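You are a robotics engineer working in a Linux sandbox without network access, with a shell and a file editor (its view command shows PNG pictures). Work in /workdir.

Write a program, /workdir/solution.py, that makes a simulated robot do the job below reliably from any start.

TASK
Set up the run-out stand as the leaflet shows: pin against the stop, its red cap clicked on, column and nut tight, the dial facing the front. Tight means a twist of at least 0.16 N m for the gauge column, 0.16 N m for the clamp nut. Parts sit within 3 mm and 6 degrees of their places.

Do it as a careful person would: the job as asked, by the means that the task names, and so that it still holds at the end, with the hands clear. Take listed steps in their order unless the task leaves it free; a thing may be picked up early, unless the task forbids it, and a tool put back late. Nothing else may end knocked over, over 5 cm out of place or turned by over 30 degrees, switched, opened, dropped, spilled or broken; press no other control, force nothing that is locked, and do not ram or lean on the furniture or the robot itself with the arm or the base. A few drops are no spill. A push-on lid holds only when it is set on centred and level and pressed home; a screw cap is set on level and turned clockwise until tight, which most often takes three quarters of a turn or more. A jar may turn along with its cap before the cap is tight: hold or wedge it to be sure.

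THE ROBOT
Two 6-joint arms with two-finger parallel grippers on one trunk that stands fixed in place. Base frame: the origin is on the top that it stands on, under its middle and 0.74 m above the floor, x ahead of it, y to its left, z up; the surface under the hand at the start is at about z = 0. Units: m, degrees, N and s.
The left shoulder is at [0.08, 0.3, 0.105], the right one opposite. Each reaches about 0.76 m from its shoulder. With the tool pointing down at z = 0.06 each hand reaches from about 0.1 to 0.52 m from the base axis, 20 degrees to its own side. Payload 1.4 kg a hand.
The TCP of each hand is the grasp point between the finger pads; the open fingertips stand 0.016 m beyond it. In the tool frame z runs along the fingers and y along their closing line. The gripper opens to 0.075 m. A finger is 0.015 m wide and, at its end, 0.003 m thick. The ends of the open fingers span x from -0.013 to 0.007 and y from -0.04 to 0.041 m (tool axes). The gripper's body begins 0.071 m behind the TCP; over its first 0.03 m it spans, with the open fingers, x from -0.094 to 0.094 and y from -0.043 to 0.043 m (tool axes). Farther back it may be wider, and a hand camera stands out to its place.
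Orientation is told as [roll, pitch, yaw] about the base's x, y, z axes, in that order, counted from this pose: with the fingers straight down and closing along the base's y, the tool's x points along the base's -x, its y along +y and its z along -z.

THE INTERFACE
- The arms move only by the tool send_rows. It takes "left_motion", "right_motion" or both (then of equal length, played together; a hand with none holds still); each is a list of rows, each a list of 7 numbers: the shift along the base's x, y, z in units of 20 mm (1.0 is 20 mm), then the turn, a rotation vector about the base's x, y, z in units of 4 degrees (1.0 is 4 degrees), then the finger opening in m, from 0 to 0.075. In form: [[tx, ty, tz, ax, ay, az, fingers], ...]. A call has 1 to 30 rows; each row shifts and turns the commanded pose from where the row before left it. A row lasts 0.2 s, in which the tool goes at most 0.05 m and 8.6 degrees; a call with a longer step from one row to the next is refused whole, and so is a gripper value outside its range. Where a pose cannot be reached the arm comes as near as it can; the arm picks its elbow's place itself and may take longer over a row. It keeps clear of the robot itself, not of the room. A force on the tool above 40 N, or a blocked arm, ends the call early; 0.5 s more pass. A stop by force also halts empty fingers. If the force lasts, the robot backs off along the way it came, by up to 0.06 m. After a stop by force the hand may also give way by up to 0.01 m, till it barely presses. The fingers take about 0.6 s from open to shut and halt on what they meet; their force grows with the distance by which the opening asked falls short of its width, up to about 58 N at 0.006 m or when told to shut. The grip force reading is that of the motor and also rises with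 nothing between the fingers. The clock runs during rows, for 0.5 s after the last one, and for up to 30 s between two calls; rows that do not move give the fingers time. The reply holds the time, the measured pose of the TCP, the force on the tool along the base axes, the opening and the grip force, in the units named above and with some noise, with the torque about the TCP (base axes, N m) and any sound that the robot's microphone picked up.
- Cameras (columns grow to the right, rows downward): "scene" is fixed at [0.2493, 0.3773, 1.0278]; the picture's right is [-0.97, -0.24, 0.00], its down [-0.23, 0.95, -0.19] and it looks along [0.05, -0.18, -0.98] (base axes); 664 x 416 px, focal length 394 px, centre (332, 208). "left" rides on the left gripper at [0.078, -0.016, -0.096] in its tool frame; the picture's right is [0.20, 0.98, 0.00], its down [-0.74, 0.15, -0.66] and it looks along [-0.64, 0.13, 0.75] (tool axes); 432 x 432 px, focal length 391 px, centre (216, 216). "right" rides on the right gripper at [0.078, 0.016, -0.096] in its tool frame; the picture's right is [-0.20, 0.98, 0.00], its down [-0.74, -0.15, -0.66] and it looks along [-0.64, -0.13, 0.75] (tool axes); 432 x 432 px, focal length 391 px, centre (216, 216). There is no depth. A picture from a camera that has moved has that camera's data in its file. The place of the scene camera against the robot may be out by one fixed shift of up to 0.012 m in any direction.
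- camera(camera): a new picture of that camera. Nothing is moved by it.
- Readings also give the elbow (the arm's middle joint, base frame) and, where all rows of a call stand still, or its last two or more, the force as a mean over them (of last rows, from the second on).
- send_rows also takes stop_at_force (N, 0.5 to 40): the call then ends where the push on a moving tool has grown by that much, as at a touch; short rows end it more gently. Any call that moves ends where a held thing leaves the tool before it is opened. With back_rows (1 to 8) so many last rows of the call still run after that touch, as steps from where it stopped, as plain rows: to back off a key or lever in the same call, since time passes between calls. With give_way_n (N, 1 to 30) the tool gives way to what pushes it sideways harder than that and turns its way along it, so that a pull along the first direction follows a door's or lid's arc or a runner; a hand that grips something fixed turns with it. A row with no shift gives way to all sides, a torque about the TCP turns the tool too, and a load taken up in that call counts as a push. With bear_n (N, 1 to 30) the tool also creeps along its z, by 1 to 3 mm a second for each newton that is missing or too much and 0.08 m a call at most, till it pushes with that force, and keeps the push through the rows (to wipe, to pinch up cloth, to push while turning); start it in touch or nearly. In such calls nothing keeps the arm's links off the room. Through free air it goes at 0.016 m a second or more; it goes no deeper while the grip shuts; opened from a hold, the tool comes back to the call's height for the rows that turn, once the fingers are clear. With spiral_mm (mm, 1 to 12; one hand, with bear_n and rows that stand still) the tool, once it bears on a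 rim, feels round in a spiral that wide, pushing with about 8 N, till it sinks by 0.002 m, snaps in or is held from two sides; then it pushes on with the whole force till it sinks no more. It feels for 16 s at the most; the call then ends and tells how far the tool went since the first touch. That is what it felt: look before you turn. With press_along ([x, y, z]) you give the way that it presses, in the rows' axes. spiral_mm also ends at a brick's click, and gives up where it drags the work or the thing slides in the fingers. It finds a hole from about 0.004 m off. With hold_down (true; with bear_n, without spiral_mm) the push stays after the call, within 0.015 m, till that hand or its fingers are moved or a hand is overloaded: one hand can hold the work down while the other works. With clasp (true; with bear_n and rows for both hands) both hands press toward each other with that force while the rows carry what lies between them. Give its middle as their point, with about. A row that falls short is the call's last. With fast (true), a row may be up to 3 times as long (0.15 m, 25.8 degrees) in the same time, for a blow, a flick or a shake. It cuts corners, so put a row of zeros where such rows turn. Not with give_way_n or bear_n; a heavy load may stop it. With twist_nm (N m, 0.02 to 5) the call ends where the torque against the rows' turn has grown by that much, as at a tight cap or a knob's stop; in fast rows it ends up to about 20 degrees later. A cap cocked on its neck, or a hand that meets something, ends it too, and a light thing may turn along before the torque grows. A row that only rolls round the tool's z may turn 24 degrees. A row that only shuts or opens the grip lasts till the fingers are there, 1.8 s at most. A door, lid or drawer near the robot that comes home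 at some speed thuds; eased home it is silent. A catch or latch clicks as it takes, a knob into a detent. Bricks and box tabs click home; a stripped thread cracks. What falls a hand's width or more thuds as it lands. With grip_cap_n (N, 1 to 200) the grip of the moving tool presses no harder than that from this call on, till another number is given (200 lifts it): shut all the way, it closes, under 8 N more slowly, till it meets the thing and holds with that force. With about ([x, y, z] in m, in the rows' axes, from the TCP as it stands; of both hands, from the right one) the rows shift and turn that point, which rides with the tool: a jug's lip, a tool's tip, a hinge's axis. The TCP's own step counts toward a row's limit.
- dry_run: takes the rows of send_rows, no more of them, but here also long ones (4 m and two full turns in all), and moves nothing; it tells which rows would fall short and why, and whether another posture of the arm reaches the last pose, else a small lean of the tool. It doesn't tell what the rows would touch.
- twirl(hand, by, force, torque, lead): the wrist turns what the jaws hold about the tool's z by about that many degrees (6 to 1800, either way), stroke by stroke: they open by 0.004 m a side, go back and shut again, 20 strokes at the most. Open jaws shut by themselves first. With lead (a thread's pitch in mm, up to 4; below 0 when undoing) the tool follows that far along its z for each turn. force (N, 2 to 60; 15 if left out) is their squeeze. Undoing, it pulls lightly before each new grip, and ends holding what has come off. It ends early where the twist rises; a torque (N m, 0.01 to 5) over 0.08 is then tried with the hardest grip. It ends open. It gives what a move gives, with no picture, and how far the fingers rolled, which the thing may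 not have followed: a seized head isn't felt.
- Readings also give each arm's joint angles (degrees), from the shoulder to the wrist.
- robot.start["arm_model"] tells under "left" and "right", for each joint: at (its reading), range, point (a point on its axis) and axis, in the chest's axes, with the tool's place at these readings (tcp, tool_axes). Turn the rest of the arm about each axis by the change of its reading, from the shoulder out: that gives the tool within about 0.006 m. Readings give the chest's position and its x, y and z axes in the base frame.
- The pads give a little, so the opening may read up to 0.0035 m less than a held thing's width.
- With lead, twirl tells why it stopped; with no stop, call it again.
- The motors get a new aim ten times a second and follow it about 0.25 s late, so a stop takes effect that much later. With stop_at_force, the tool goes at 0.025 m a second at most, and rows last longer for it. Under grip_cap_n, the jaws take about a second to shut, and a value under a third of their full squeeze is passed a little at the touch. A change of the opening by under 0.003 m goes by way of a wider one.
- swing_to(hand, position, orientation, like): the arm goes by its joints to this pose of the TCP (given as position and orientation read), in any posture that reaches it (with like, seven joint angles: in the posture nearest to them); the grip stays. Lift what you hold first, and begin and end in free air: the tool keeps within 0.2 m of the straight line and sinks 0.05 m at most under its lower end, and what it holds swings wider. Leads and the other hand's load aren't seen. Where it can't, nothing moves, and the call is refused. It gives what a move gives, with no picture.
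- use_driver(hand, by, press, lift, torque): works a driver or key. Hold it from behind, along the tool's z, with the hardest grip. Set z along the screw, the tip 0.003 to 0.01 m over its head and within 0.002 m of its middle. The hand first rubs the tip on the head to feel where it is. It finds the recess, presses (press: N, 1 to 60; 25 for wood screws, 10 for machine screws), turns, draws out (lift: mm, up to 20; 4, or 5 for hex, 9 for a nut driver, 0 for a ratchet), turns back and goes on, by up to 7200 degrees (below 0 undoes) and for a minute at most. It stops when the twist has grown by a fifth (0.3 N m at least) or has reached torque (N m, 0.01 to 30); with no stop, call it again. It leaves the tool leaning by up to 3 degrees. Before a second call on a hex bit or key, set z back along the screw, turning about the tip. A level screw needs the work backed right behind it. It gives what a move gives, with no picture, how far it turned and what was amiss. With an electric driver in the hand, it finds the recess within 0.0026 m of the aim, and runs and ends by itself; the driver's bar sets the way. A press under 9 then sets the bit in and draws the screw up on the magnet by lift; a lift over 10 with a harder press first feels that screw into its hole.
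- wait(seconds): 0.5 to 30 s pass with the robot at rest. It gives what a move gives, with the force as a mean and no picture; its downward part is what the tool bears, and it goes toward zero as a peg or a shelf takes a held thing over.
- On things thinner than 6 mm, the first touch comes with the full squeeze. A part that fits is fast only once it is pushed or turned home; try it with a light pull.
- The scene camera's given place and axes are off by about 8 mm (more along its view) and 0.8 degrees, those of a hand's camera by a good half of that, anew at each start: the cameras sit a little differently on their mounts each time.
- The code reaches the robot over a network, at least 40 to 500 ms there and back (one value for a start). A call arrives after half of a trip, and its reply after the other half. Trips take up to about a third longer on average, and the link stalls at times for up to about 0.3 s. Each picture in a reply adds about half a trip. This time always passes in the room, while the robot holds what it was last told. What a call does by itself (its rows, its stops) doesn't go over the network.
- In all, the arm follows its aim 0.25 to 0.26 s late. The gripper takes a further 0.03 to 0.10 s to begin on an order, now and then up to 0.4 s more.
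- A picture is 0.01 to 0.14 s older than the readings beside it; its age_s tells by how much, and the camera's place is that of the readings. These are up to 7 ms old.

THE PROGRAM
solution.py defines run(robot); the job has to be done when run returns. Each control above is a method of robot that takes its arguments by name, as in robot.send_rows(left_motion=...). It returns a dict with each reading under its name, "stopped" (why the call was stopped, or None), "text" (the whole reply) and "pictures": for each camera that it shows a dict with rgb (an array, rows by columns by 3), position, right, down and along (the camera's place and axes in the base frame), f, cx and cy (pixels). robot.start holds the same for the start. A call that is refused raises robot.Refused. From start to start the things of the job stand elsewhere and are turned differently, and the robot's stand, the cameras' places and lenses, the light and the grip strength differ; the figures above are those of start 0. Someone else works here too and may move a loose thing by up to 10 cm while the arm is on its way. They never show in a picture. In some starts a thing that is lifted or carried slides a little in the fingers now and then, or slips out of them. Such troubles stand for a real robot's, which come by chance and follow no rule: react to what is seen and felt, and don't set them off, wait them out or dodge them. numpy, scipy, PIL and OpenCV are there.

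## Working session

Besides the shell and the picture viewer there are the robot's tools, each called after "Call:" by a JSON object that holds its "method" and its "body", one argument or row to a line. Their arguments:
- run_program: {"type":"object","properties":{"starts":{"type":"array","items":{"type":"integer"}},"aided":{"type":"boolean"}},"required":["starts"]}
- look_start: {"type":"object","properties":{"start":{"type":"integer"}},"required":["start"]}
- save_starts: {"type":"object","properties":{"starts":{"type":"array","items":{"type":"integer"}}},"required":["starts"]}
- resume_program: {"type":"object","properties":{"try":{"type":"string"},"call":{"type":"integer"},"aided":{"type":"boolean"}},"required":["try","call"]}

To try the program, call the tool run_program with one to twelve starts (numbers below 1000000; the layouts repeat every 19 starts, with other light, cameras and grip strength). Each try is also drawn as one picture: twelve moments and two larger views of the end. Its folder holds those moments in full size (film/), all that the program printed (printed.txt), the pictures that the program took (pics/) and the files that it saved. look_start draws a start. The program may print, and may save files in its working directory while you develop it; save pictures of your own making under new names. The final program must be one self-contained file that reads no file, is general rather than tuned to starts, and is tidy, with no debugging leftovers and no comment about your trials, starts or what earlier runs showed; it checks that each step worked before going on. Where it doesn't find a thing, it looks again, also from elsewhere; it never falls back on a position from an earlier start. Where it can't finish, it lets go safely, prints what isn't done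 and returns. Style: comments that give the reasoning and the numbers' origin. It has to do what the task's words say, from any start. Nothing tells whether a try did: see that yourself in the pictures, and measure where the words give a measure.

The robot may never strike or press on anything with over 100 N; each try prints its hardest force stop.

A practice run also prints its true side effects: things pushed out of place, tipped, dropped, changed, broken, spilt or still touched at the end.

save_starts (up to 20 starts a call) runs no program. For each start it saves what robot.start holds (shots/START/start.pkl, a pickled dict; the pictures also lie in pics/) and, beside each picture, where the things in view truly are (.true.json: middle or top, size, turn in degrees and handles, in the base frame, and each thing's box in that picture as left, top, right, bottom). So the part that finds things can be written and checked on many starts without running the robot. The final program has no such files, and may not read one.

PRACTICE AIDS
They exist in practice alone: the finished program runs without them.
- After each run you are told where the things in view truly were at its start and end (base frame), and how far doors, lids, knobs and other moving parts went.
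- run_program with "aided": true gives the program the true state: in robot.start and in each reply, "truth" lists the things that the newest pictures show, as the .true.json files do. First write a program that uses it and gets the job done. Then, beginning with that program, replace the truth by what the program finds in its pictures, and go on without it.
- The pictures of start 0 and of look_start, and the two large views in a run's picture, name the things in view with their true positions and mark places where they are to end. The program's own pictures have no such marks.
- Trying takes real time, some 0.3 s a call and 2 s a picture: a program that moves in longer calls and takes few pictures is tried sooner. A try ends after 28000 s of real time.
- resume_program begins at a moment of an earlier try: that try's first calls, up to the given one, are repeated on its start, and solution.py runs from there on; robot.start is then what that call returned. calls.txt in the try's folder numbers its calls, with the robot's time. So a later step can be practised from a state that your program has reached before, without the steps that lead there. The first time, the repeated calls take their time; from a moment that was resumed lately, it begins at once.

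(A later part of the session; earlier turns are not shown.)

```bash
cd /workdir; cat src/e_hand.py src/f_bench.py
```

```text
# ---------------------------------------------------------------- moving one hand

class Hand:
    """Takes true poses and postures, and turns them into rows for the motors."""
    STICK = DEG * np.array([0.05, 0.12, 0.2, 0.5, 0.5, 0.45])      # by how much friction makes each joint trail
    MOST_SAG = DEG * np.array([0.5, 0.8, 1, 1, 0.7, 0.7])          # a greater miss is not weight but an obstacle

    def __init__(self, robot, side):
        self.robot, self.side, self.arm = robot, side, Arm(robot.start, side)
        self.note(robot.start)
        self.aim, self.opening = self.read, OPEN        # the commanded pose is followed in the readings' terms
        self.sure = True                                # whether aim is exact; a stop leaves it a few mm off
        self.sense, self.sag = np.zeros(6), np.zeros(6)     # the command leads by sense * STICK + sag
        self.sounds = ''
        self.nominal = inv(self.read) @ camera_pose(robot.start['pictures'][side])
        self.survey = Survey(self.arm, self.nominal)

    def note(self, reply):
        self.reply, self.read = reply, read_pose(reply, self.side)
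        self.q, self.gap = self.arm.solve(self.read), reply[self.side + '_finger_gap']
        self.force, self.moment = (np.array(reply[self.side + name]) for name in ('_contact_force', '_moment'))

    @property
    def tool(self):
        return self.survey.tool(self.q)

    def _row(self, step):
        return [*(step[:3] / 0.02).tolist(), *(step[3:] / (4 * DEG)).tolist(), self.opening]

    def send(self, aims, **options):
        """Rows through the commanded poses; gives the reason if they did not all run."""
        rows = []
        for step in map(difference, [self.aim, *aims], aims):
            count = int(max(np.linalg.norm(step[:3]) / 0.048, np.linalg.norm(step[3:]) / (8.4 * DEG))) + 1
            rows += count * [self._row(step / count)]
        self.aim = aims[-1]
        for first in range(0, len(rows), 30):
            self.note(self.robot.send_rows(**{self.side + '_motion': rows[first:first + 30]}, **options))
            tap(self, aims[-1], len(rows), options)  #dbg
            self.sounds += str(self.reply.get('sound', ''))
            short = [key for key in self.reply if key.startswith(self.side + ' hand')]
            if self.reply['stopped'] or short:
                self.aim, self.sure, self.sense = self.read, False, np.zeros(6)       # the robot drops the rest
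                log('   STOP', self.reply['stopped'], short)  #dbg
                return self.reply['stopped'] or short[0]

    def follow(self, postures, **options):
        """Go through the given readings, each joint's command ahead of it by its friction."""
        commands = []
        for before, q in zip([self.q, *postures], postures):
            self.sense = np.clip(self.sense + (q - before) / (0.2 * DEG), -1, 1)
            commands.append(q + self.sense * self.STICK + self.sag)
        return self.send(self.arm.chain(np.array(commands))[0], **options)

    def must(self, postures, **options):
        stopped = self.follow(postures, **options)
        if stopped:
            raise Setback('the arm did not get through: ' + stopped)

    def grip(self, opening, **options):
        self.opening = float(np.clip(opening, 0, OPEN))
        self.send([self.aim] * 2, **options)

    def resume(self):
        """In free air, make the commanded pose a known one again; rows only tell steps from it."""
        if not self.sure:
            try:
                self.note(self.robot.swing_to(hand=self.side, position=self.reply[self.side + '_position'],
                                              orientation=self.reply[self.side + '_orientation'],
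                                              like=self.reply[self.side + '_joint angles']))
            except self.robot.Refused:
                return
            self.sure = True

    def paced(self, postures, speed):
        """Postures along straight lines in joint space that ease in and out; speed is in metres a row."""
        fine = np.concatenate([np.linspace(a, b, 40) for a, b in zip(postures, postures[1:])])
        poses = self.arm.chain(fine)[0]
        swing = np.linalg.norm(np.diff(poses[:, :3, :3], axis=0), axis=(1, 2)) / 2 ** 0.5
        way = np.r_[0, np.cumsum(np.maximum(np.linalg.norm(np.diff(poses[:, :3, 3], axis=0), axis=1), 0.27 * swing))]
        marks = [0.0]
        while marks[-1] < way[-1]:
            marks.append(marks[-1] + min(speed, 0.004 + 0.45 * min(1.6 * marks[-1], way[-1] - marks[-1])))
        return np.stack([np.interp(marks[1:] or marks, way, joint) for joint in fine.T], 1)

    def allowed(self, postures):
        """Whether the robot, which keeps clear of itself, would go all this way."""
        aims = self.arm.chain(np.array(postures))[0]
        rows = [self._row(step) for step in map(difference, [self.aim, *aims], aims)]
        try:
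            return 'short' not in self.robot.dry_run(**{self.side + '_motion': rows})['text']
        except self.robot.Refused:
            return False

    def line(self, T, step=0.008, start=None, **options):
        """Straight to a true pose, in rows of that length at the most."""
        start = self.tool if start is None else start
        way = difference(start, T)
        count = int(max(np.linalg.norm(way[:3]), 0.2 * np.linalg.norm(way[3:])) / step) + 1
        postures = self.survey.motor_joints(np.array([moved(start, way * (i + 1) / count) for i in range(count)]))
        if np.isnan(postures).any():
            raise Setback('the way leads out of reach')
        self.must(postures, **options)

    def settle(self, T, point=(0, 0, 0), within=0.0005, tries=5):
        """Come to rest with a point of the tool where it is at T; tells whether that came about."""
        self.line(T)
        want, goal = self.survey.motor_joints(T), apply(T, point)
        for _ in range(tries):
            tool, axes, joints = self.arm.chain(self.survey.true_joints(self.q))
            miss, level = goal - apply(tool, point), np.linalg.norm(difference(tool, T)[3:]) < 0.5 * DEG
            log('     settle', (miss / MM).round(1), (want - self.q) / DEG, self.sense.round(1), self.sag / DEG)  #dbg
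            if level and np.linalg.norm(miss) < within:
                return True
            behind = want - self.q
            self.sag = np.clip(self.sag + 0.6 * behind * (self.sense * np.sign(behind) > 0.99), -self.MOST_SAG, self.MOST_SAG)
            if level:       # the wrist sticks most, so the three big joints make up the rest
                want = self.q + np.r_[np.linalg.solve(np.cross(axes[:3], goal - joints[:3]).T, miss), 0, 0, 0]
                self.sense[3:] *= 0.5
            else:
                want = self.survey.motor_joints(T)
            self.must([want])
        return np.linalg.norm(goal - apply(self.tool, point)) < 0.002

    def look(self):
        picture = self.robot.camera(camera=self.side)['pictures'][self.side]
        self.read = camera_pose(picture) @ inv(self.nominal)
        self.q = self.arm.solve(self.read)
        view = View(picture, self.q, self.gap)
        view.set_hand(self.survey.mount)
        return view

    def seat_camera(self, view):
        """Fit the fingers in a picture: that tells where the camera sits on the hand."""
        mount, covariance = self.survey.mount_prior
        to_tool = carried(inv(mount))
        covariance = to_tool @ covariance @ to_tool.T
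        match = View(view.picture, view.q, view.gap).match(fingers(view.gap), inv(mount), covariance)
        if match and match.score > 0.45:
            to_camera = carried(inv(match.pose))
            covariance = np.linalg.inv(np.linalg.inv(covariance) + 0.1 * match.H)   # neighbouring points err alike
            self.survey.mount_prior = (inv(match.pose), to_camera @ covariance @ to_camera.T)
            self.survey.adjust(2)
            return True
        return False


# ---------------------------------------------------------------- keeping clear

def robot_body(hands, idle):
    """The camera mast at the origin, the feet of both arms, and the arm that does not work."""
    body = Shape().lathe([(55, 0, 0), (55, 60, 0), (25, 120, 0), (25, 900, 0)])
    for hand in hands:
        body.fill(Shape().block((-38, -101, 0), (38, 101, 22)).lathe([(45, 0, 0), (45, 140, 0)]), frame(p=hand.arm.foot))
    tool, _, joints = idle.arm.chain(idle.q)
    for a, b in zip(joints[1:4] / MM, joints[2:5] / MM):
        body.block(np.minimum(a, b) - 40, np.maximum(a, b) + 40)
    return body.fill(Shape().block((-95, -60, -170), (100, 60, 16)), tool)


def hand_balls(gap, mount):
    """Balls (centre, radius) in tool axes that fill the fingers, the gripper's body and the camera."""
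    balls, half = [], gap / 2 / MM
    for z in (14, 7, 0, -8, -17, -27, -39, -52):
        back, front, inner, outer = (np.interp(-z, -FINGER[:, 0], column) for column in FINGER.T[1:])
        r = (outer - inner) / 2
        for x in np.linspace(back + r, front - r, 2 + int((front - back) / 25)):
            balls += [(x, side * (half + inner + r), z, r) for side in (-1, 1)]
    roots = [(-84, 24, -62, 12), (-78, 14, -66, 14), (-54, 17, -66, 15), (-28, 17, -66, 15), (-4, 18, -66, 14)]
    balls += [(x, side * (half + y), z, r) for x, y, z, r in roots for side in (-1, 1)]
    balls += [(x, y, -80, 15) for x in (-81, -44, -7) for y in (-29, 0, 29)]        # the fingers' rails
    balls += [(-44, 0, -108, 36), (-44, 0, -150, 36), (-82, 0, -102, 18)]           # the motors
    camera = apply(mount, [0, 0, -0.013]) / MM                                      # a 26 mm cube on a stalk
    balls += [(*camera, 21)] + [(*(camera + s * ([-15, 0, -110] - camera)), 10) for s in (0.3, 0.55, 0.8)]
    return np.array(balls) * MM


def link_balls(axes, joints):
    """Centres and radii of balls along the forearm and round the wrist's motors, for a stack of postures."""
    centres = [(1 - s) * joints[:, 2] + s * joints[:, 3] for s in (0.3, 0.5, 0.75, 1)]
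    return np.stack(centres + [joints[:, 4], joints[:, 4] - 0.062 * axes[:, 4]], 1), np.array([0.045] * 4 + [0.04, 0.044])


def shape_balls(shape, pose):
    """Points all over a shape's solids, as balls of no size."""
    points = []
    for corners in shape.corners:
        corners = corners[::1 + len(corners) // 13]
        for a, b in itertools.combinations(corners, 2):
            points += list(np.linspace(a, b, 2 + int(np.linalg.norm(b - a) / 0.012)))
    points, kept = np.array(points), []
    far = np.linalg.norm(points - points.mean(0), axis=1)
    while len(kept) < 60 and far.max() > 0.004:
        kept.append(points[far.argmax()])
        far = np.minimum(far if len(kept) > 1 else np.inf, np.linalg.norm(points - kept[-1], axis=1))
    return np.c_[apply(pose, kept), np.zeros(len(kept))]


class Space:
    """How much room the arm has among given obstacles, and ways that keep it."""
    FAR = 0.04                                  # more room than this is of no interest
    TRAVEL = [0.4, 0.4, 0.3, 0.2, 0.2, 0.1]     # how far each joint moves the hand, in metres a radian

    def __init__(self, hand, obstacles, gap, load=None):
        self.hand, self.survey, self.obstacles = hand, hand.survey, obstacles
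        self.balls = np.r_[hand_balls(gap, self.survey.mount), np.zeros((0, 4)) if load is None else load]

    def room(self, q):
        """For each posture, the least distance to an obstacle or the table."""
        tool, axes, joints = self.hand.arm.chain(self.survey.true_joints(q))
        links, thickness = link_balls(axes, joints)
        centres = np.concatenate([self.balls[:, :3] @ tool[:, :3, :3].transpose(0, 2, 1) + tool[:, None, :3, 3], links], 1)
        radii = np.broadcast_to(np.r_[self.balls[:, 3], thickness], centres.shape[:2])
        room = np.minimum(centres[..., 2] - radii, self.FAR)
        low, high = centres.min(1) - 0.045 - self.FAR, centres.max(1) + 0.045 + self.FAR
        for corners, planes in zip(self.obstacles.corners, self.obstacles.solids):
            near = (low < corners.max(0)).all(1) & (high > corners.min(0)).all(1)
            if near.any():
                outside = np.maximum(corners.min(0) - centres[near], centres[near] - corners.max(0)).max(2)
                close = outside - radii[near] < self.FAR
                outside[close] = np.maximum(outside[close], (centres[near][close] @ planes[:, :3].T + planes[:, 3]).max(1))
                room[near] = np.minimum(room[near], outside - radii[near])
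        # The camera on its stalk can also meet the upper arm.
        upper, eye = unit(joints[:, 2] - joints[:, 1]), tool[:, :3, 3] + tool[:, :3, :3] @ self.survey.mount[:3, 3] - joints[:, 1]
        along = np.clip((eye * upper).sum(1, keepdims=True), 0, self.hand.arm.links[0])
        return np.minimum(room.min(1), np.linalg.norm(eye - along * upper, axis=1) - 0.065)

    def cost(self, poses, spare=0.008):
        """For each row of poses that the tool is to pass: 0 if easy, more if tight, inf if not possible."""
        q = self.survey.motor_joints(poses)
        margin = self.hand.arm.margin(q).min(1)
        cost, ok = np.full(len(q), np.inf), margin > 2
        if ok.any():
            room = self.room(q[ok].reshape(-1, 6)).reshape(-1, q.shape[1]).min(1)
            cost[ok] = np.where(room > 0.1 * spare, 6 * np.maximum(0, 1 - room / spare) ** 2, np.inf)
            cost[ok] += 2 * np.maximum(0, 1 - margin[ok] / 10) ** 2
        return cost

    def _raised(self, q, up, inward):
        """A posture higher up and nearer to the arm's foot; the tool tilts where the wrist runs out."""
        arm = self.hand.arm
        T = shifted(arm.chain(q)[0], up * Z - inward * about(Z, q[0] / DEG)[:, 0])
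        return np.clip(arm.solve(T), arm.limits[:, 0] + 3 * DEG, arm.limits[:, 1] - 3 * DEG)

    def _price(self, route, least):
        dense = np.concatenate([np.linspace(a, b, 2 + int(abs(b - a).max() / (2.5 * DEG))) for a, b in zip(route, route[1:])])
        steps = np.linalg.norm(np.diff(dense, axis=0) * self.TRAVEL, axis=1)
        way, room = np.r_[0, np.cumsum(steps)], self.room(dense)
        # The tool strays by up to a centimetre when it moves fast, less where it eases in and out.
        need = np.minimum(0.02, np.minimum(room[0] + 0.3 * way, room[-1] + 0.3 * (way[-1] - way)))
        return np.inf if room.min() < least else way[-1] + 3 * np.maximum(0, need - room).max() / 0.02

    def routes(self, goal):
        """Lists of postures from where the arm is to the goal, the easy ones first."""
        start = self.hand.q
        least = min(0.008, *self.room(np.array([start, goal]))) - 0.002
        fine = 0.25 + np.linalg.norm((goal - start) * self.TRAVEL)
        heights = [self.hand.arm.chain(q)[0][2, 3] for q in (start, goal)]
        options, poor = [[start, goal]], []
        for inward, up in itertools.product((0, 0.06, 0.14), (0.02, 0.05, 0.09, 0.14, 0.2)):
            a, b = (self._raised(q, max(heights) + up - z, inward) for q, z in zip((start, goal), heights))
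            first, last = (self._raised(q, min(up, 0.05), 0) for q in (start, goal))
            options += [start, a, goal], [start, b, goal], [start, a, b, goal], [start, first, a, b, last, goal]
        for route in options:
            if not np.isnan(route).any():
                price = self._price(route, least)
                if price < fine:
                    yield route
                elif price < np.inf:
                    poor.append((price, route))
        for _, route in sorted(poor, key=lambda entry: entry[0]):
            yield route

    def go(self, T, speed=0.035, then=()):
        """Go to a true pose by a free way, if the robot would also go on from there to further poses."""
        goal = self.survey.motor_joints(T)
        if self.hand.arm.margin(goal) > 1:
            for route in itertools.islice(self.routes(goal), 5):
                postures = self.hand.paced(route, speed)
                if self.hand.allowed([*postures[::-1 - len(postures) // 24][::-1], *map(self.survey.motor_joints, then)]):
                    self.hand.sag *= 0.5        # it differs with the posture
                    self.hand.must(postures)
                    self.hand.resume()
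                    return True
                log('   route refused')  #dbg
        log('   no route')  #dbg
        return False

    def viewpoints(self, target, toward, distance, below=0.2):
        """Tool poses, best first, from which the camera looks at a point from a given direction.

        below sets the point that far (as a slope) from the picture's middle, away from the fingers.
        """
        heading = bearing(target - self.hand.arm.foot)
        grid = np.array(list(itertools.product(range(-105, 106, 15), range(-50, 41, 10), (-25, 0, 25))))
        R = about(Z, heading) @ Rotation.from_euler('ZYX', grid, degrees=True).as_matrix() @ DOWN
        mount = self.survey.mount
        sight = R @ mount[:3, :3] @ unit([0, -below, 1])
        poses = np.tile(np.eye(4), (len(R), 1, 1))
        poses[:, :3, :3], poses[:, :3, 3] = R, target - distance * sight - R @ mount[:3, 3]
        q = self.survey.motor_joints(poses)
        cost = np.arccos(np.clip(-sight @ toward, -1, 1)) / (10 * DEG) + 0.3 * abs(q - self.hand.q).sum(1)
        cost[~(self.hand.arm.margin(q) > 4)] = np.inf
        order = np.argsort(cost)[:min(60, np.isfinite(cost).sum())]
        cost = cost[order] + self.cost(poses[order, None], 0.03) * 2
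        return [poses[order[i]] for i in np.argsort(cost) if cost[i] < np.inf]


# ---------------------------------------------------------------- what is known to be where

class Thing:
    """Loose, it has a key in the survey; fitted, a seat on the plate; in the hand, neither."""

    def __init__(self, kind):
        self.kind, self.key, self.seat = kind, None, None


class Bench:
    """The map of the table, as one hand sees it."""
    GOOD = 0.45         # the share of a thing's edge that must be found to believe in it

    def __init__(self, hand, body):
        self.hand, self.survey, self.body = hand, hand.survey, body
        self.things, self.plate = [], Thing(PLATE)
        self.held, self.hold = None, None       # the thing in the hand, and its pose in the tool's frame
        self.keys = itertools.count()

    def pose(self, thing):
        return self.survey.poses[thing.key] if thing.seat is None else self.pose(self.plate) @ thing.seat

    def enter(self, thing, pose, covariance):
        """Put a thing on the map, or anew after it may have moved."""
        thing.key, thing.seat = next(self.keys), None
        self.survey.place(thing.key, pose, covariance)
        if thing not in self.things:
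            self.things.append(thing)
        return thing

    def fitted(self):
        return [thing for thing in self.things if thing.seat is not None]

    def stand(self, but=None):
        """The plate and all that sits on it, as one shape."""
        shape = Shape().join(PLATE.shape, np.eye(4))
        for thing in self.fitted():
            if thing is not but:
                shape.join(thing.kind.shape, thing.seat)
        return shape

    def solids(self, but=(), seen_from=np.eye(4)):
        shape = Shape()
        for thing in self.things:
            if thing not in but and thing is not self.held:
                shape.fill(thing.kind.shape, inv(seen_from) @ self.pose(thing))
        return shape

    def screens(self, view, but):
        """All that may hide something in a picture, in the camera's frame."""
        shape = self.solids(but, self.survey.camera(view.q))
        if self.held and self.held not in but:
            shape.fill(self.held.kind.shape, inv(self.survey.mount) @ self.hold)
        return shape

    def sunk(self, thing):
        """How far a thing must rise to be out of the holder."""
        holder = [other for other in self.things if other.kind is HOLDER]
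        foot = self.pose(thing)[:3, 3]
        inside = holder and HOLDER.shape.distance(apply(inv(self.pose(holder[0])), foot)) < -0.003
        return HOLDER_TOP * MM - foot[2] if inside else 0.0

    def rests(self, kind):
        """Places where a part can stand while the hand takes a new grip."""
        obstacles = self.solids([thing for thing in self.things if thing.kind is kind and thing.seat is None][:1]).fill(self.body, np.eye(4))
        ring = [self.hand.arm.foot + r * about(Z, a)[:, 0] for r in (0.22, 0.28, 0.34) for a in range(-100, 101, 8)]
        room = np.minimum(obstacles.distance(np.array(ring) + 0.01 * Z), 0.11) - 0.01 * abs(np.array(ring)[:, 1] - self.pose(self.plate)[1, 3])
        spot = ring[room.argmax()]
        poses = [frame(about(Z, a), spot) for a in np.arange(0, 360 / len(kind.turns), 45)]
        if kind in (CAP, NUT):      # up on the holder, the hand can come at a flat part from the side
            poses += [self.pose(thing) @ at(x, 0, HOLDER_TOP) for thing in self.things if thing.kind is HOLDER for x in (-62, 62)]
        middle = kind.middle + [0, 0, 0.005]
        return [Place(pose, Z, 0) for pose in poses if obstacles.distance(apply(pose, middle)) > 0.008]

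    def space(self, gap=None, but=(), loaded=True):
        load = shape_balls(self.held.kind.shape, self.hold) if self.held and loaded else None
        gap = max(self.hand.gap, self.hand.opening) if gap is None else gap
        obstacles = self.solids(but).fill(self.body, np.eye(4))
        for thing in self.things:
            if thing.kind is LEAFLET:
                obstacles.fill(WALL, self.pose(thing))
        return Space(self.hand, obstacles, gap, load)

    def sight(self, view, thing):
        """Look for a loose thing, or the whole stand, where the map has it; a good match refines the map."""
        whole = thing is self.plate
        shape = self.stand() if whole else thing.kind.shape
        expected, covariance = self.survey.expect(view.q, thing.key)
        match = view.match(shape, expected, covariance, self.screens(view, [thing] + (self.fitted() if whole else [])))
        if match: log('  sight', thing.kind.name, 'score %.2f len %d' % (match.score, match.length), six(offset(expected, match.pose)), snap(thing.kind.name, view, [(shape, match.pose)]))  #dbg
        if match and match.score > self.GOOD:
            self.survey.add(thing.key, view.q, match)
            return match

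    def inspect(self, target, heading, slant, distance):
        """A picture of a point, from a heading (0 is the arm's side) and a slant from the vertical."""
        toward = about(Z, bearing(self.hand.arm.foot - target) + heading) @ about(Y, slant) @ Z
        space = self.space()
        if any(space.go(T) for T in space.viewpoints(target, toward, distance)[:3]):
            return self.hand.look()
```

```bash
cd /workdir; cat src/h_fitter.py; cat dev/seed.py dev/x5.py dev/debug.py dev/build.py
```

```text
# ---------------------------------------------------------------- picking up and fitting

BACK = at(0, 0, -45)        # from here the camera sees a part just beyond the fingertips
PLAY = 0.02                 # how much wider than a part the fingers come to it
HOVER = 0.014               # the gap at which a part is first held over its place

# A place for a part: its pose, the direction from which it is entered, and how far the part slides in.
Place = namedtuple('Place', 'pose way depth')
# One carry: the grip, and the turns of the part under which it is taken and set down.
Carry = namedtuple('Carry', 'cost grip taken set')


class Planner:
    """Finds grips that serve at both ends of a carry, and rests for a change of grip where there are none."""
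    REGRIP = 7.0        # the cost of one more carry

    def __init__(self, bench, thing):
        self.bench, self.kind, self.survey = bench, thing.kind, bench.survey
        self.spaces = {(width, play): bench.space(width + play, [thing], False)
                       for width in {grip.width for grip in thing.kind.grips} for play in (PLAY, PLAY / 2)}
        self.liking = np.array([grip.cost for grip in thing.kind.grips])

    def access(self, place, play):
        """For each grip and each turn of the part, what it costs to have the hand on it at a place."""
        costs = []
        for grip in self.kind.grips:
            space, T = self.spaces[grip.width, play], place.pose @ self.kind.turns @ grip.pose
            out = (place.depth + HOVER) * place.way
            cost = space.cost(np.stack([T, shifted(T, out / 2), shifted(T, out), T @ between(np.eye(4), BACK, 0.5), T @ BACK], 1))
            for i in np.flatnonzero(np.isfinite(cost)):
                eye = (T[i] @ BACK @ self.survey.mount)[:3, 3]
                cost[i] += 1.5 * space.obstacles.hides(T[i:i + 1, :3, 3], eye)[0] + 0.3 * abs(self.survey.motor_joints(T[i])[4:]).sum()
            costs.append(cost)
        return np.array(costs)

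    def carries(self, taking, setting, weight):
        total = taking + (setting.min(1) + weight * self.liking)[:, None]
        return [Carry(total[g, i], self.kind.grips[g], self.kind.turns[i], self.kind.turns[setting[g].argmin()])
                for g, i in zip(*np.unravel_index(np.argsort(total, None)[:20], total.shape)) if total[g, i] < np.inf]

    def first_leg(self, start, goal):
        """The place to which the part goes next, and the carries to there, best first."""
        taking, setting = self.access(start, PLAY), self.access(goal, PLAY / 2)
        direct = self.carries(taking, setting, 1)
        best = direct[0].cost if direct else np.inf
        if best < self.REGRIP + 1:
            return goal, direct
        rests = self.bench.rests(self.kind)
        tables = [self.access(rest, PLAY) for rest in rests]
        holds = np.array([table.min(1) for table in tables])
        onward = (holds + setting.min(1) + self.liking).min(1)
        hops = (holds[:, None] + holds + 0.2 * self.liking).min(2) + self.REGRIP
        for _ in range(2):
            onward = np.minimum(onward, (hops + onward).min(1))
        totals = (holds + taking.min(1) + 0.2 * self.liking).min(1) + self.REGRIP + onward
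        log(' plan', self.kind.name, 'direct %.1f' % best, 'via', np.sort(totals)[:4])  #dbg
        # Each leg pays again for the little room that a flat part leaves the fingertips; that is no reason against it.
        if totals.min() - 4 < best:
            return rests[totals.argmin()], self.carries(taking, tables[totals.argmin()], 0.2)
        return goal, direct


class Fitter:
    """Takes a part from where it is to its place."""

    def __init__(self, bench):
        self.bench, self.hand, self.survey = bench, bench.hand, bench.survey

    def pick(self, thing, plans):
        """Take a thing up by the first plan that the arm can get to; gives that plan."""
        bench, hand = self.bench, self.hand
        rise = (bench.sunk(thing) + HOVER) * Z
        for plan in plans:
            hand.opening, T = min(OPEN, plan.grip.width + PLAY), bench.pose(thing) @ plan.taken @ plan.grip.pose
            if bench.space().go(T @ BACK, then=[T, shifted(T, rise)]):
                break
        else:
            raise Setback('the arm cannot get at the ' + thing.kind.name)
        log(' pick', thing.kind.name, 'cost %.2f' % plan.cost, show(plan.grip.pose), (hand.q / DEG).round())  #dbg
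        for _ in range(3):
            view = hand.look()
            match = bench.sight(view, thing)
            if not match:
                raise Missing('the %s is not where it was' % thing.kind.name)
            pose = self.survey.camera(view.q) @ match.pose @ plan.taken
            T = pose @ plan.grip.pose
            if np.linalg.norm((T @ BACK)[:3, 3] - hand.tool[:3, 3]) < 0.008:
                break
            hand.line(T @ BACK)
        hand.line(shifted(T @ at(0, 0, -5), 0.005 * Z))
        hand.settle(shifted(T, 0.004 * Z), within=0.0008, tries=4)      # leaning fingertips would wedge on the mat
        hand.line(T, 0.002)
        hold = inv(hand.tool) @ pose
        hand.grip(0)
        log('  gripped', hand.gap, hand.reply[hand.side + '_grip_force'], six(offset(inv(plan.grip.pose), hold)))  #dbg
        if not -0.005 < hand.gap - plan.grip.width < 0.002:
            hand.grip(plan.grip.width + PLAY)
            hand.line(T @ BACK)
            raise Missing('the fingers shut to %.0f mm on the %s' % (hand.gap / MM, thing.kind.name))
        # The pads centre the part and square it up, but leave it as it was in their own plane.
        slid = offset(np.eye(4), hold @ plan.grip.pose) * [1, 0, 1, 0, 1, 0]
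        bench.held, bench.hold = thing, nudge(np.eye(4), slid) @ inv(plan.grip.pose)
        self.grip_score = None
        hand.line(shifted(T, rise), 0.006)
        self.check_hold(hand.look())
        return plan

    def check_hold(self, view):
        """See how the part lies in the fingers now; it may have slid between the pads."""
        bench = self.bench
        kind, to_part = bench.held.kind, carried(bench.hold)
        expected, screens = inv(self.survey.mount) @ bench.hold, bench.screens(view, [bench.held])
        match = view.match(kind.shape, expected, to_part @ doubt([1, 0.4, 1], [0.7, 1.5, 0.7]) @ to_part.T, screens)
        if match: log('  hold', 'score %.2f len %d' % (match.score, match.length), six(offset(np.eye(4), self.survey.mount @ match.pose @ inv(bench.hold))), self.hand.gap, snap('hold', view, [(kind.shape, match.pose)]))  #dbg
        if match and match.score > 0.3:
            bench.hold = self.survey.mount @ match.pose

    def plate_here(self, view):
        """The plate's pose as this very picture has it, so that what is left of the arm's errors cancels."""
        bench = self.bench
        expected, covariance = self.survey.expect(view.q, bench.plate.key)
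        match = view.match(bench.stand(), expected, 2 * covariance + doubt([0.7, 0.7, 0.3], 0.1), bench.screens(view, [bench.plate] + bench.fitted()))
        if match: log('  plate', 'score %.2f len %d' % (match.score, match.length), six(offset(expected, match.pose)), snap('plate', view, [(bench.stand(), match.pose)] + ([(bench.held.kind.shape, inv(self.survey.mount) @ bench.hold)] if bench.held else [])))  #dbg
        return self.survey.camera(view.q) @ (match.pose if match and match.score > 0.3 else expected)

    def line_up(self, seat):
        """Bring the held part to just before its place; gives the tool's pose at home and the way out."""
        bench, hand, kind = self.bench, self.hand, self.bench.held.kind
        plate = bench.pose(bench.plate)
        way = plate[:3, :3] @ kind.way
        if not bench.space().go(shifted(plate @ seat @ inv(bench.hold), (kind.depth + HOVER) * way), 0.025):
            raise Setback('the arm cannot bring the %s to its place' % kind.name)
        for _ in range(5):
            view = hand.look()
            self.check_hold(view)
            plate = self.plate_here(view)
            home = plate @ seat @ inv(bench.hold)
            near = shifted(home, (kind.depth + 0.004) * way)
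            miss = difference(hand.tool @ bench.hold, near @ bench.hold)
            log('  miss', six(miss))  #dbg
            hand.settle(near, bench.hold[:3, 3])
            if np.linalg.norm(miss[:3]) < 0.0012:
                break
        return home, way

    def slide(self, home, way, depth, press=0.004):
        """Let the part go in, by short steps; gives the distance by which it stays short of home."""
        hand, tip = self.hand, self.bench.hold[:3, 3]
        level = short = (apply(hand.tool, tip) - apply(home, tip)) @ way
        while level > -press and short - level < press + 0.003:
            level = max(-press, level - (0.002 if short > depth - 0.005 else 0.005))
            want = shifted(home, level * way)
            hand.line(want, 0.003)
            miss = apply(want, tip) - apply(hand.tool, tip)
            short = level - miss @ way
            log('     slide level %.1f short %.1f' % (level / MM, short / MM), ((miss - way * (miss @ way)) / MM).round(1), six(difference(hand.tool, want))[3:], hand.force, hand.reply[hand.side + '_moment'])  #dbg
            if short > depth - 0.001:       # still free, so a miss to the side is the arm's own
                hand.lag[:3] += 0.6 * (miss - way * (miss @ way))
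        return short

    def release(self, width):
        """Take the push off, open, and draw back; gives the part's pose as it was let go."""
        bench, hand = self.bench, self.hand
        T = hand.tool
        hand.line(T)
        pose = T @ bench.hold
        hand.grip(width + PLAY / 2)
        bench.held = None
        hand.line(T @ BACK, 0.006)
        return pose

    def check_seat(self, thing, seat):
        bench, view = self.bench, self.hand.look()
        thing.seat = seat
        plate = inv(self.survey.camera(view.q)) @ self.plate_here(view)
        match = view.match(thing.kind.shape, plate @ seat, doubt([1, 1, 3], 1.5), bench.screens(view, [thing]))
        if match: log('  seat', 'score %.2f len %d' % (match.score, match.length), six(offset(plate @ seat, match.pose)), snap('seat', view, [(thing.kind.shape, match.pose)]))  #dbg

    def set_down(self, pose, width):
        """Stand the held part on a rest."""
        bench, hand, thing = self.bench, self.hand, self.bench.held
        if not bench.space().go(shifted(pose @ inv(bench.hold), HOVER * Z), 0.025):
            raise Setback('the arm cannot set the %s down' % thing.kind.name)
        self.check_hold(hand.look())
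        home = pose @ inv(bench.hold)
        hand.settle(shifted(home, 0.004 * Z), within=0.001)
        self.slide(home, Z, 0, 0.002)
        left = self.release(width)
        bench.enter(thing, frame(pose[:3, :3], [*left[:2, 3], pose[2, 3]]), doubt(1.5, 1))

    def sweep(self, seat):
        """The longest clockwise turn, from and to so many degrees, that the hand can give a held part at its seat."""
        bench = self.bench
        space, steps = bench.space(self.hand.gap + PLAY, [bench.held], False), np.arange(0, -720, -6)
        poses = np.array([bench.pose(bench.plate) @ seat @ frame(about(Z, a)) @ inv(bench.hold) for a in steps])
        good = space.cost(np.stack([poses, shifted(poses, (bench.held.kind.depth + HOVER) * Z), poses @ BACK], 1), 0.012) < 1
        good[1:] &= abs(np.diff(self.survey.motor_joints(poses), axis=0)).max(1) < 20 * DEG
        runs = [list(run) for ok, run in itertools.groupby(range(len(steps)), good.__getitem__) if ok]
        run = max(runs, key=len)
        return steps[run[0]], steps[run[-1]]

    def screw(self, axis, span, width):
        """Turn the held part clockwise about the z of a pose, stroke by stroke, until it is tight."""
        hand, hold = self.hand, inv(axis) @ self.hand.tool
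        hold[:2, 3] -= (hold @ self.bench.hold)[:2, 3]
        angles = np.linspace(0, span, int(abs(span) / 7) + 2)[1:]
        for stroke in range(12):
            arc = [axis @ frame(about(Z, a), [0, 0, -0.002 + a / 360 * 0.00125]) @ hold for a in angles]
            hand.lag = np.zeros(6)
            stopped = hand.send([hand.reading(T) for T in arc], twist_nm=0.3)
            now = inv(axis) @ hand.tool
            log('   stroke', stroke, stopped, 'turned %.0f' % (rotvec(now[:3, :3] @ hold[:3, :3].T)[2] / DEG), show(now @ self.bench.hold), hand.force, hand.reply[hand.side + '_moment'])  #dbg
            if stopped:
                break
            hand.grip(width + 0.014)
            hand.must([hand.reading(shifted(T, 0.002 * Z)) for T in arc[-2::-1]] + [hand.reading(axis @ hold)])
            hand.settle(axis @ hold, within=0.001, tries=2)
            self.check_seat(self.bench.held, inv(self.bench.pose(self.bench.plate)) @ axis)  #dbg
            hand.grip(0)

    def fit(self, thing, seat):
        bench, kind = self.bench, thing.kind
        for _ in range(4):
            plate = bench.pose(bench.plate)
            goal = Place(plate @ seat, plate[:3, :3] @ kind.way, kind.depth)
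            place, carries = Planner(bench, thing).first_leg(Place(bench.pose(thing), Z, bench.sunk(thing)), goal)
            plan = self.pick(thing, carries)
            if place is goal:
                break
            self.set_down(place.pose @ plan.set, plan.grip.width)
        turn = plan.set
        if kind in (COLUMN, NUT):
            first, last = self.sweep(seat)
            turn = frame(about(Z, first))
            log('  sweep', first, last)  #dbg
        home, way = self.line_up(seat @ turn)
        short = self.slide(home, way, kind.depth, 0.010 if kind is CAP else 0.001 if kind in (COLUMN, NUT) else 0.004)
        if kind in (COLUMN, NUT):
            self.screw(home @ bench.hold, last - first, plan.grip.width)
        self.release(plan.grip.width)
        self.check_seat(thing, seat)
KINDS={'stand base':PLATE,'vee block':VEE,'end stop':STOP,'stepped test pin':PIN,'guide rod':ROD,'height sleeve':SLEEVE,'gauge arm':ARM,'dial gauge':DIAL,'turning cap':CAP,'gauge column':COLUMN,'clamp nut':NUT,'gauge holder':HOLDER,'leaflet':LEAFLET}
def truth_list(t): return t['things'] if isinstance(t,dict) else t
def truth_pose(t): return frame(about(Z,t['yaw']),[*t['centre'][:2],t['foot_top_z'][0]])
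def seeded(robot):
    T=truth_list(robot.start['truth'])
    if not any(t['name']=='gauge holder' for t in T):
        r=[t for t in T if t['name']=='guide rod'][0];c=np.array(r['centre'])-about(Z,r['yaw'])@[0.008,0,0];T=T+[dict(name='gauge holder',centre=list(c),yaw=r['yaw'],foot_top_z=[0,.046])]
    hands=[Hand(robot,s) for s in('left','right')]
    TB=truth_pose([t for t in T if t['name']=='stand base'][0])
    h,idle=hands if TB[1,3]>0 else hands[::-1]
    for k in hands:
        k.must(k.paced([k.q,np.clip(k.arm.solve(shifted(k.read,0.04*Z-0.07*about(Z,k.q[0]/DEG)[:,0])),k.arm.limits[:,0]+.05,k.arm.limits[:,1]-.05),np.r_[k.q[0],np.radians([-25,95,85,0,0])]],0.03))
    b=Bench(h,robot_body(hands,idle));b.enter(b.plate,TB,doubt([15,15,0.5],[0.2,0.2,3]))
    def seed(T,fix):
        for t in T:
            k=KINDS.get(t['name'])
            if k and k is not PLATE:
                loose=k in(PIN,ROD,DIAL)
                b.enter(Thing(k),fix@truth_pose(t),doubt([4,4,0.5],[1.5,1.5,3] if loose else [.2,.2,3]))
    seed(T,np.eye(4))
    b.inspect(b.pose([t for t in b.things if t.kind is VEE][0])[:3,3],0,30,0.25)
    for g in (0.075,0.045,0.02):
        h.grip(g);log('seat',h.seat_camera(h.look()),six(offset(h.nominal,h.survey.mount)))
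    h.opening=OPEN
    for az,el,d,pt in [(0,35,.26,(0,0)),(70,35,.22,(0,0)),(60,55,.16,(0,20)),(0,10,.2,(0,0)),(0,60,.18,(0,-33)),(-60,55,.16,(0,20)),(-90,35,.2,(0,0))]:
        v=b.inspect(apply(b.pose(b.plate),np.r_[pt,22]*MM),az,el,d)
        if v: b.sight(v,b.plate)
    log('errors',h.survey.errors/DEG)
    b.things=[b.plate];b.fix=b.pose(b.plate)@inv(TB);b.fix=frame(about(Z,bearing(b.fix[:3,0])));b.fix[:2,3]=(b.pose(b.plate)[:3,3]-b.fix[:3,:3]@TB[:3,3])[:2]
    seed(T,b.fix)
    return b
def reseed(b,thing):
    T=[t for t in truth_list(b.hand.robot.camera(camera='scene')['truth'])+truth_list(b.hand.robot.camera(camera=b.hand.side)['truth']) if KINDS.get(t['name']) is thing.kind]
    if T:
        t=min(T,key=lambda t:np.linalg.norm((b.fix@truth_pose(t))[:3,3]-b.pose(thing)[:3,3]));log('reseed',t)
        b.enter(thing,b.fix@truth_pose(t),doubt([4,4,0.5],[.2,.2,3]))
def true_seat(b,kind):
    T=truth_list(b.hand.robot.camera(camera='scene')['truth'])+truth_list(b.hand.robot.camera(camera=b.hand.side)['truth'])
    B=[t for t in T if t['name']=='stand base']
    for t in {str(t['centre']):t for t in T if KINDS.get(t['name']) is kind}.values():
        if B: log('  TRUE',t['name'],(apply(inv(truth_pose(B[0])),t['centre'])*1000).round(),t['yaw']-B[0]['yaw'],t['tilt'],t['foot_top_z'],t['size'],'base',B[0]['centre'],B[0]['yaw'])
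def run(robot):
    out=dict(start={k:v for k,v in robot.start.items()},views=[])
    def keep(h,tag):
        r=robot.camera(camera=h.side);p=r['pictures'][h.side]
        out['views'].append(dict(tag=tag,side=h.side,pic=dict(p),gap=h.gap,truth=r.get('truth')))
    def scene():
        r=robot.camera(camera='scene');out['views'].append(dict(tag='scene',pic=dict(r['pictures']['scene']),truth=r.get('truth'),q=[k.q for k in hands]))
    T=truth_list(robot.start['truth']);hands=[Hand(robot,s) for s in('left','right')]
    TB=truth_pose([t for t in T if t['name']=='stand base'][0])
    h,idle=hands if TB[1,3]>0 else hands[::-1]
    for k in hands:
        first=np.clip(k.arm.solve(shifted(k.read,0.04*Z-0.07*about(Z,k.q[0]/DEG)[:,0])),k.arm.limits[:,0]+.05,k.arm.limits[:,1]-.05)
        k.must(k.paced([k.q,first,np.r_[k.q[0],np.radians([-25,101,99,0,0])]],0.03));keep(k,'tuck')
    scene()
    for g in (0.045,0.02,0.075):
        h.grip(g);keep(h,'fingers')
    sp=Space(h,robot_body(hands,idle),OPEN);az=bearing(TB[:3,3]-h.arm.foot)
    for a in range(72,-73,-18):
        q=np.radians([az+a,-25,101,99,0,0]);P=h.paced([h.q,q],0.035);room=sp.room(q[None])[0]
        ok=h.allowed(P[::-2][::-1]);log(a,round(az+a),'room',room,ok)
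        if ok: h.must(P);keep(h,'sweep')
    h.must(h.paced([h.q,np.radians([az,-25,101,99,0,0])],0.035));scene()
    _pickle.dump(out,open('data.pkl','wb'))
    if not out['start']['time']<1e9 or round(TB[0,3]*1000)%3: return
    rng=np.random.default_rng(1);T0=frame(about(Z,az)@DOWN,h.arm.foot+about(Z,az)@[0.27,0,0.14])
    h.must(h.paced([h.q,h.survey.motor_joints(T0)],0.03))
    for i in range(5):
        T=nudge(T0,np.r_[rng.normal(0,[.01,.01,.003]),rng.normal(0,0.01,3)]);log('target',i,h.settle(T,(0,0,0.03)))
        for d in (2,4,6,8):
            W=shifted(T,-d*MM*Z);h.line(W);log('    down',((apply(W,(0,0,.03))-apply(h.tool,(0,0,.03)))/MM).round(1))
    h.send([moved(h.aim,np.r_[0.005,0,0,0,0,0.04])]);h.aim=moved(h.aim,-np.r_[0.005,0,0,0,0,0.04]);log('offset',six(difference(h.aim,h.read)))
    h.aim=h.read;h.sure=False;t=h.reply['time'];h.resume();log('resumed',h.sure,h.reply['time']-t,six(difference(h.aim,h.read)),h.reply['text'][:100])
    for i in range(2):
        h.send([h.aim]*3);log('  still',six(difference(h.aim,h.read)))
import pickle as _pickle, time as _time
np.set_printoptions(precision=2,suppress=True,linewidth=200)
_LOG=[None,0,_time.time()]
def log(*a):
    if _LOG[0] is None: _LOG[0]=open('log.txt','w')
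    print('[%4d]'%(_time.time()-_LOG[2]),*a,file=_LOG[0],flush=True)
def six(v): return (np.asarray(v)*np.r_[[1000]*3,[1/DEG]*3]).round(2)
def show(T): return '%s %s'%((T[:3,3]*1000).round(1),Rotation.from_matrix(T[:3,:3]).as_euler('xyz',degrees=True).round(1))
def draw(view,items,scale=2):
    im=cv2.resize(np.ascontiguousarray(view.rgb[:,:,::-1]),None,fx=scale,fy=scale,interpolation=cv2.INTER_CUBIC)
    for k,(shape,pose) in enumerate(items):
        P=view.trace(shape,pose)[0]
        for u in (view.pixels(apply(pose,P))+0.5)*scale-0.5:
            cv2.circle(im,(int(round(u[0]*4)),int(round(u[1]*4))),3,[(0,255,255),(255,0,255),(255,255,0),(0,0,255)][k%4],-1,cv2.LINE_AA,2)
    return im
def snap(tag,view,items):
    _LOG[1]+=1
    cv2.imwrite('d%03d_%s.jpg'%(_LOG[1],tag.replace(' ','_')),draw(view,items)[::-1,::-1][100:],[1,88])
    return _LOG[1]
_TAP=[]
def tap(h,aim,n,options):
    extra={k:v for k,v in h.reply.items() if k not in h.robot.start and 'mean force' not in k and 'joints allow' not in k}
    if extra: log('   KEYS',str(extra)[:400])
    _TAP.append(dict(side=h.side,t=h.reply['time'],aim=h.arm.solve(aim),q=h.q,n=n,opt=options,stopped=h.reply['stopped'],force=h.force,moment=h.reply[h.side+'_moment'],joints=h.reply[h.side+'_joint angles']))
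    if len(_TAP)%10==0: _pickle.dump(_TAP,open('tap.pkl','wb'))
"""build.py [extra dev files...]  -> solution.py ; lib.py always = src only. Lines ending '#dbg' are dropped with --final."""
import sys,glob,re
final='--final' in sys.argv
src=''.join(open(f).read() for f in sorted(glob.glob('/workdir/src/*.py')))
clean=''.join(l for l in src.splitlines(True) if not l.rstrip().endswith('#dbg'))
dbg=open('/workdir/dev/debug.py').read()
open('/workdir/dev/lib.py','w').write(src+'\n'+dbg)
extra=''.join('\n'+open(f).read() for f in sys.argv[1:] if not f.startswith('--'))
if '--lib' not in sys.argv:
    open('/workdir/solution.py','w').write(clean if final else src+'\n'+dbg+extra)
```

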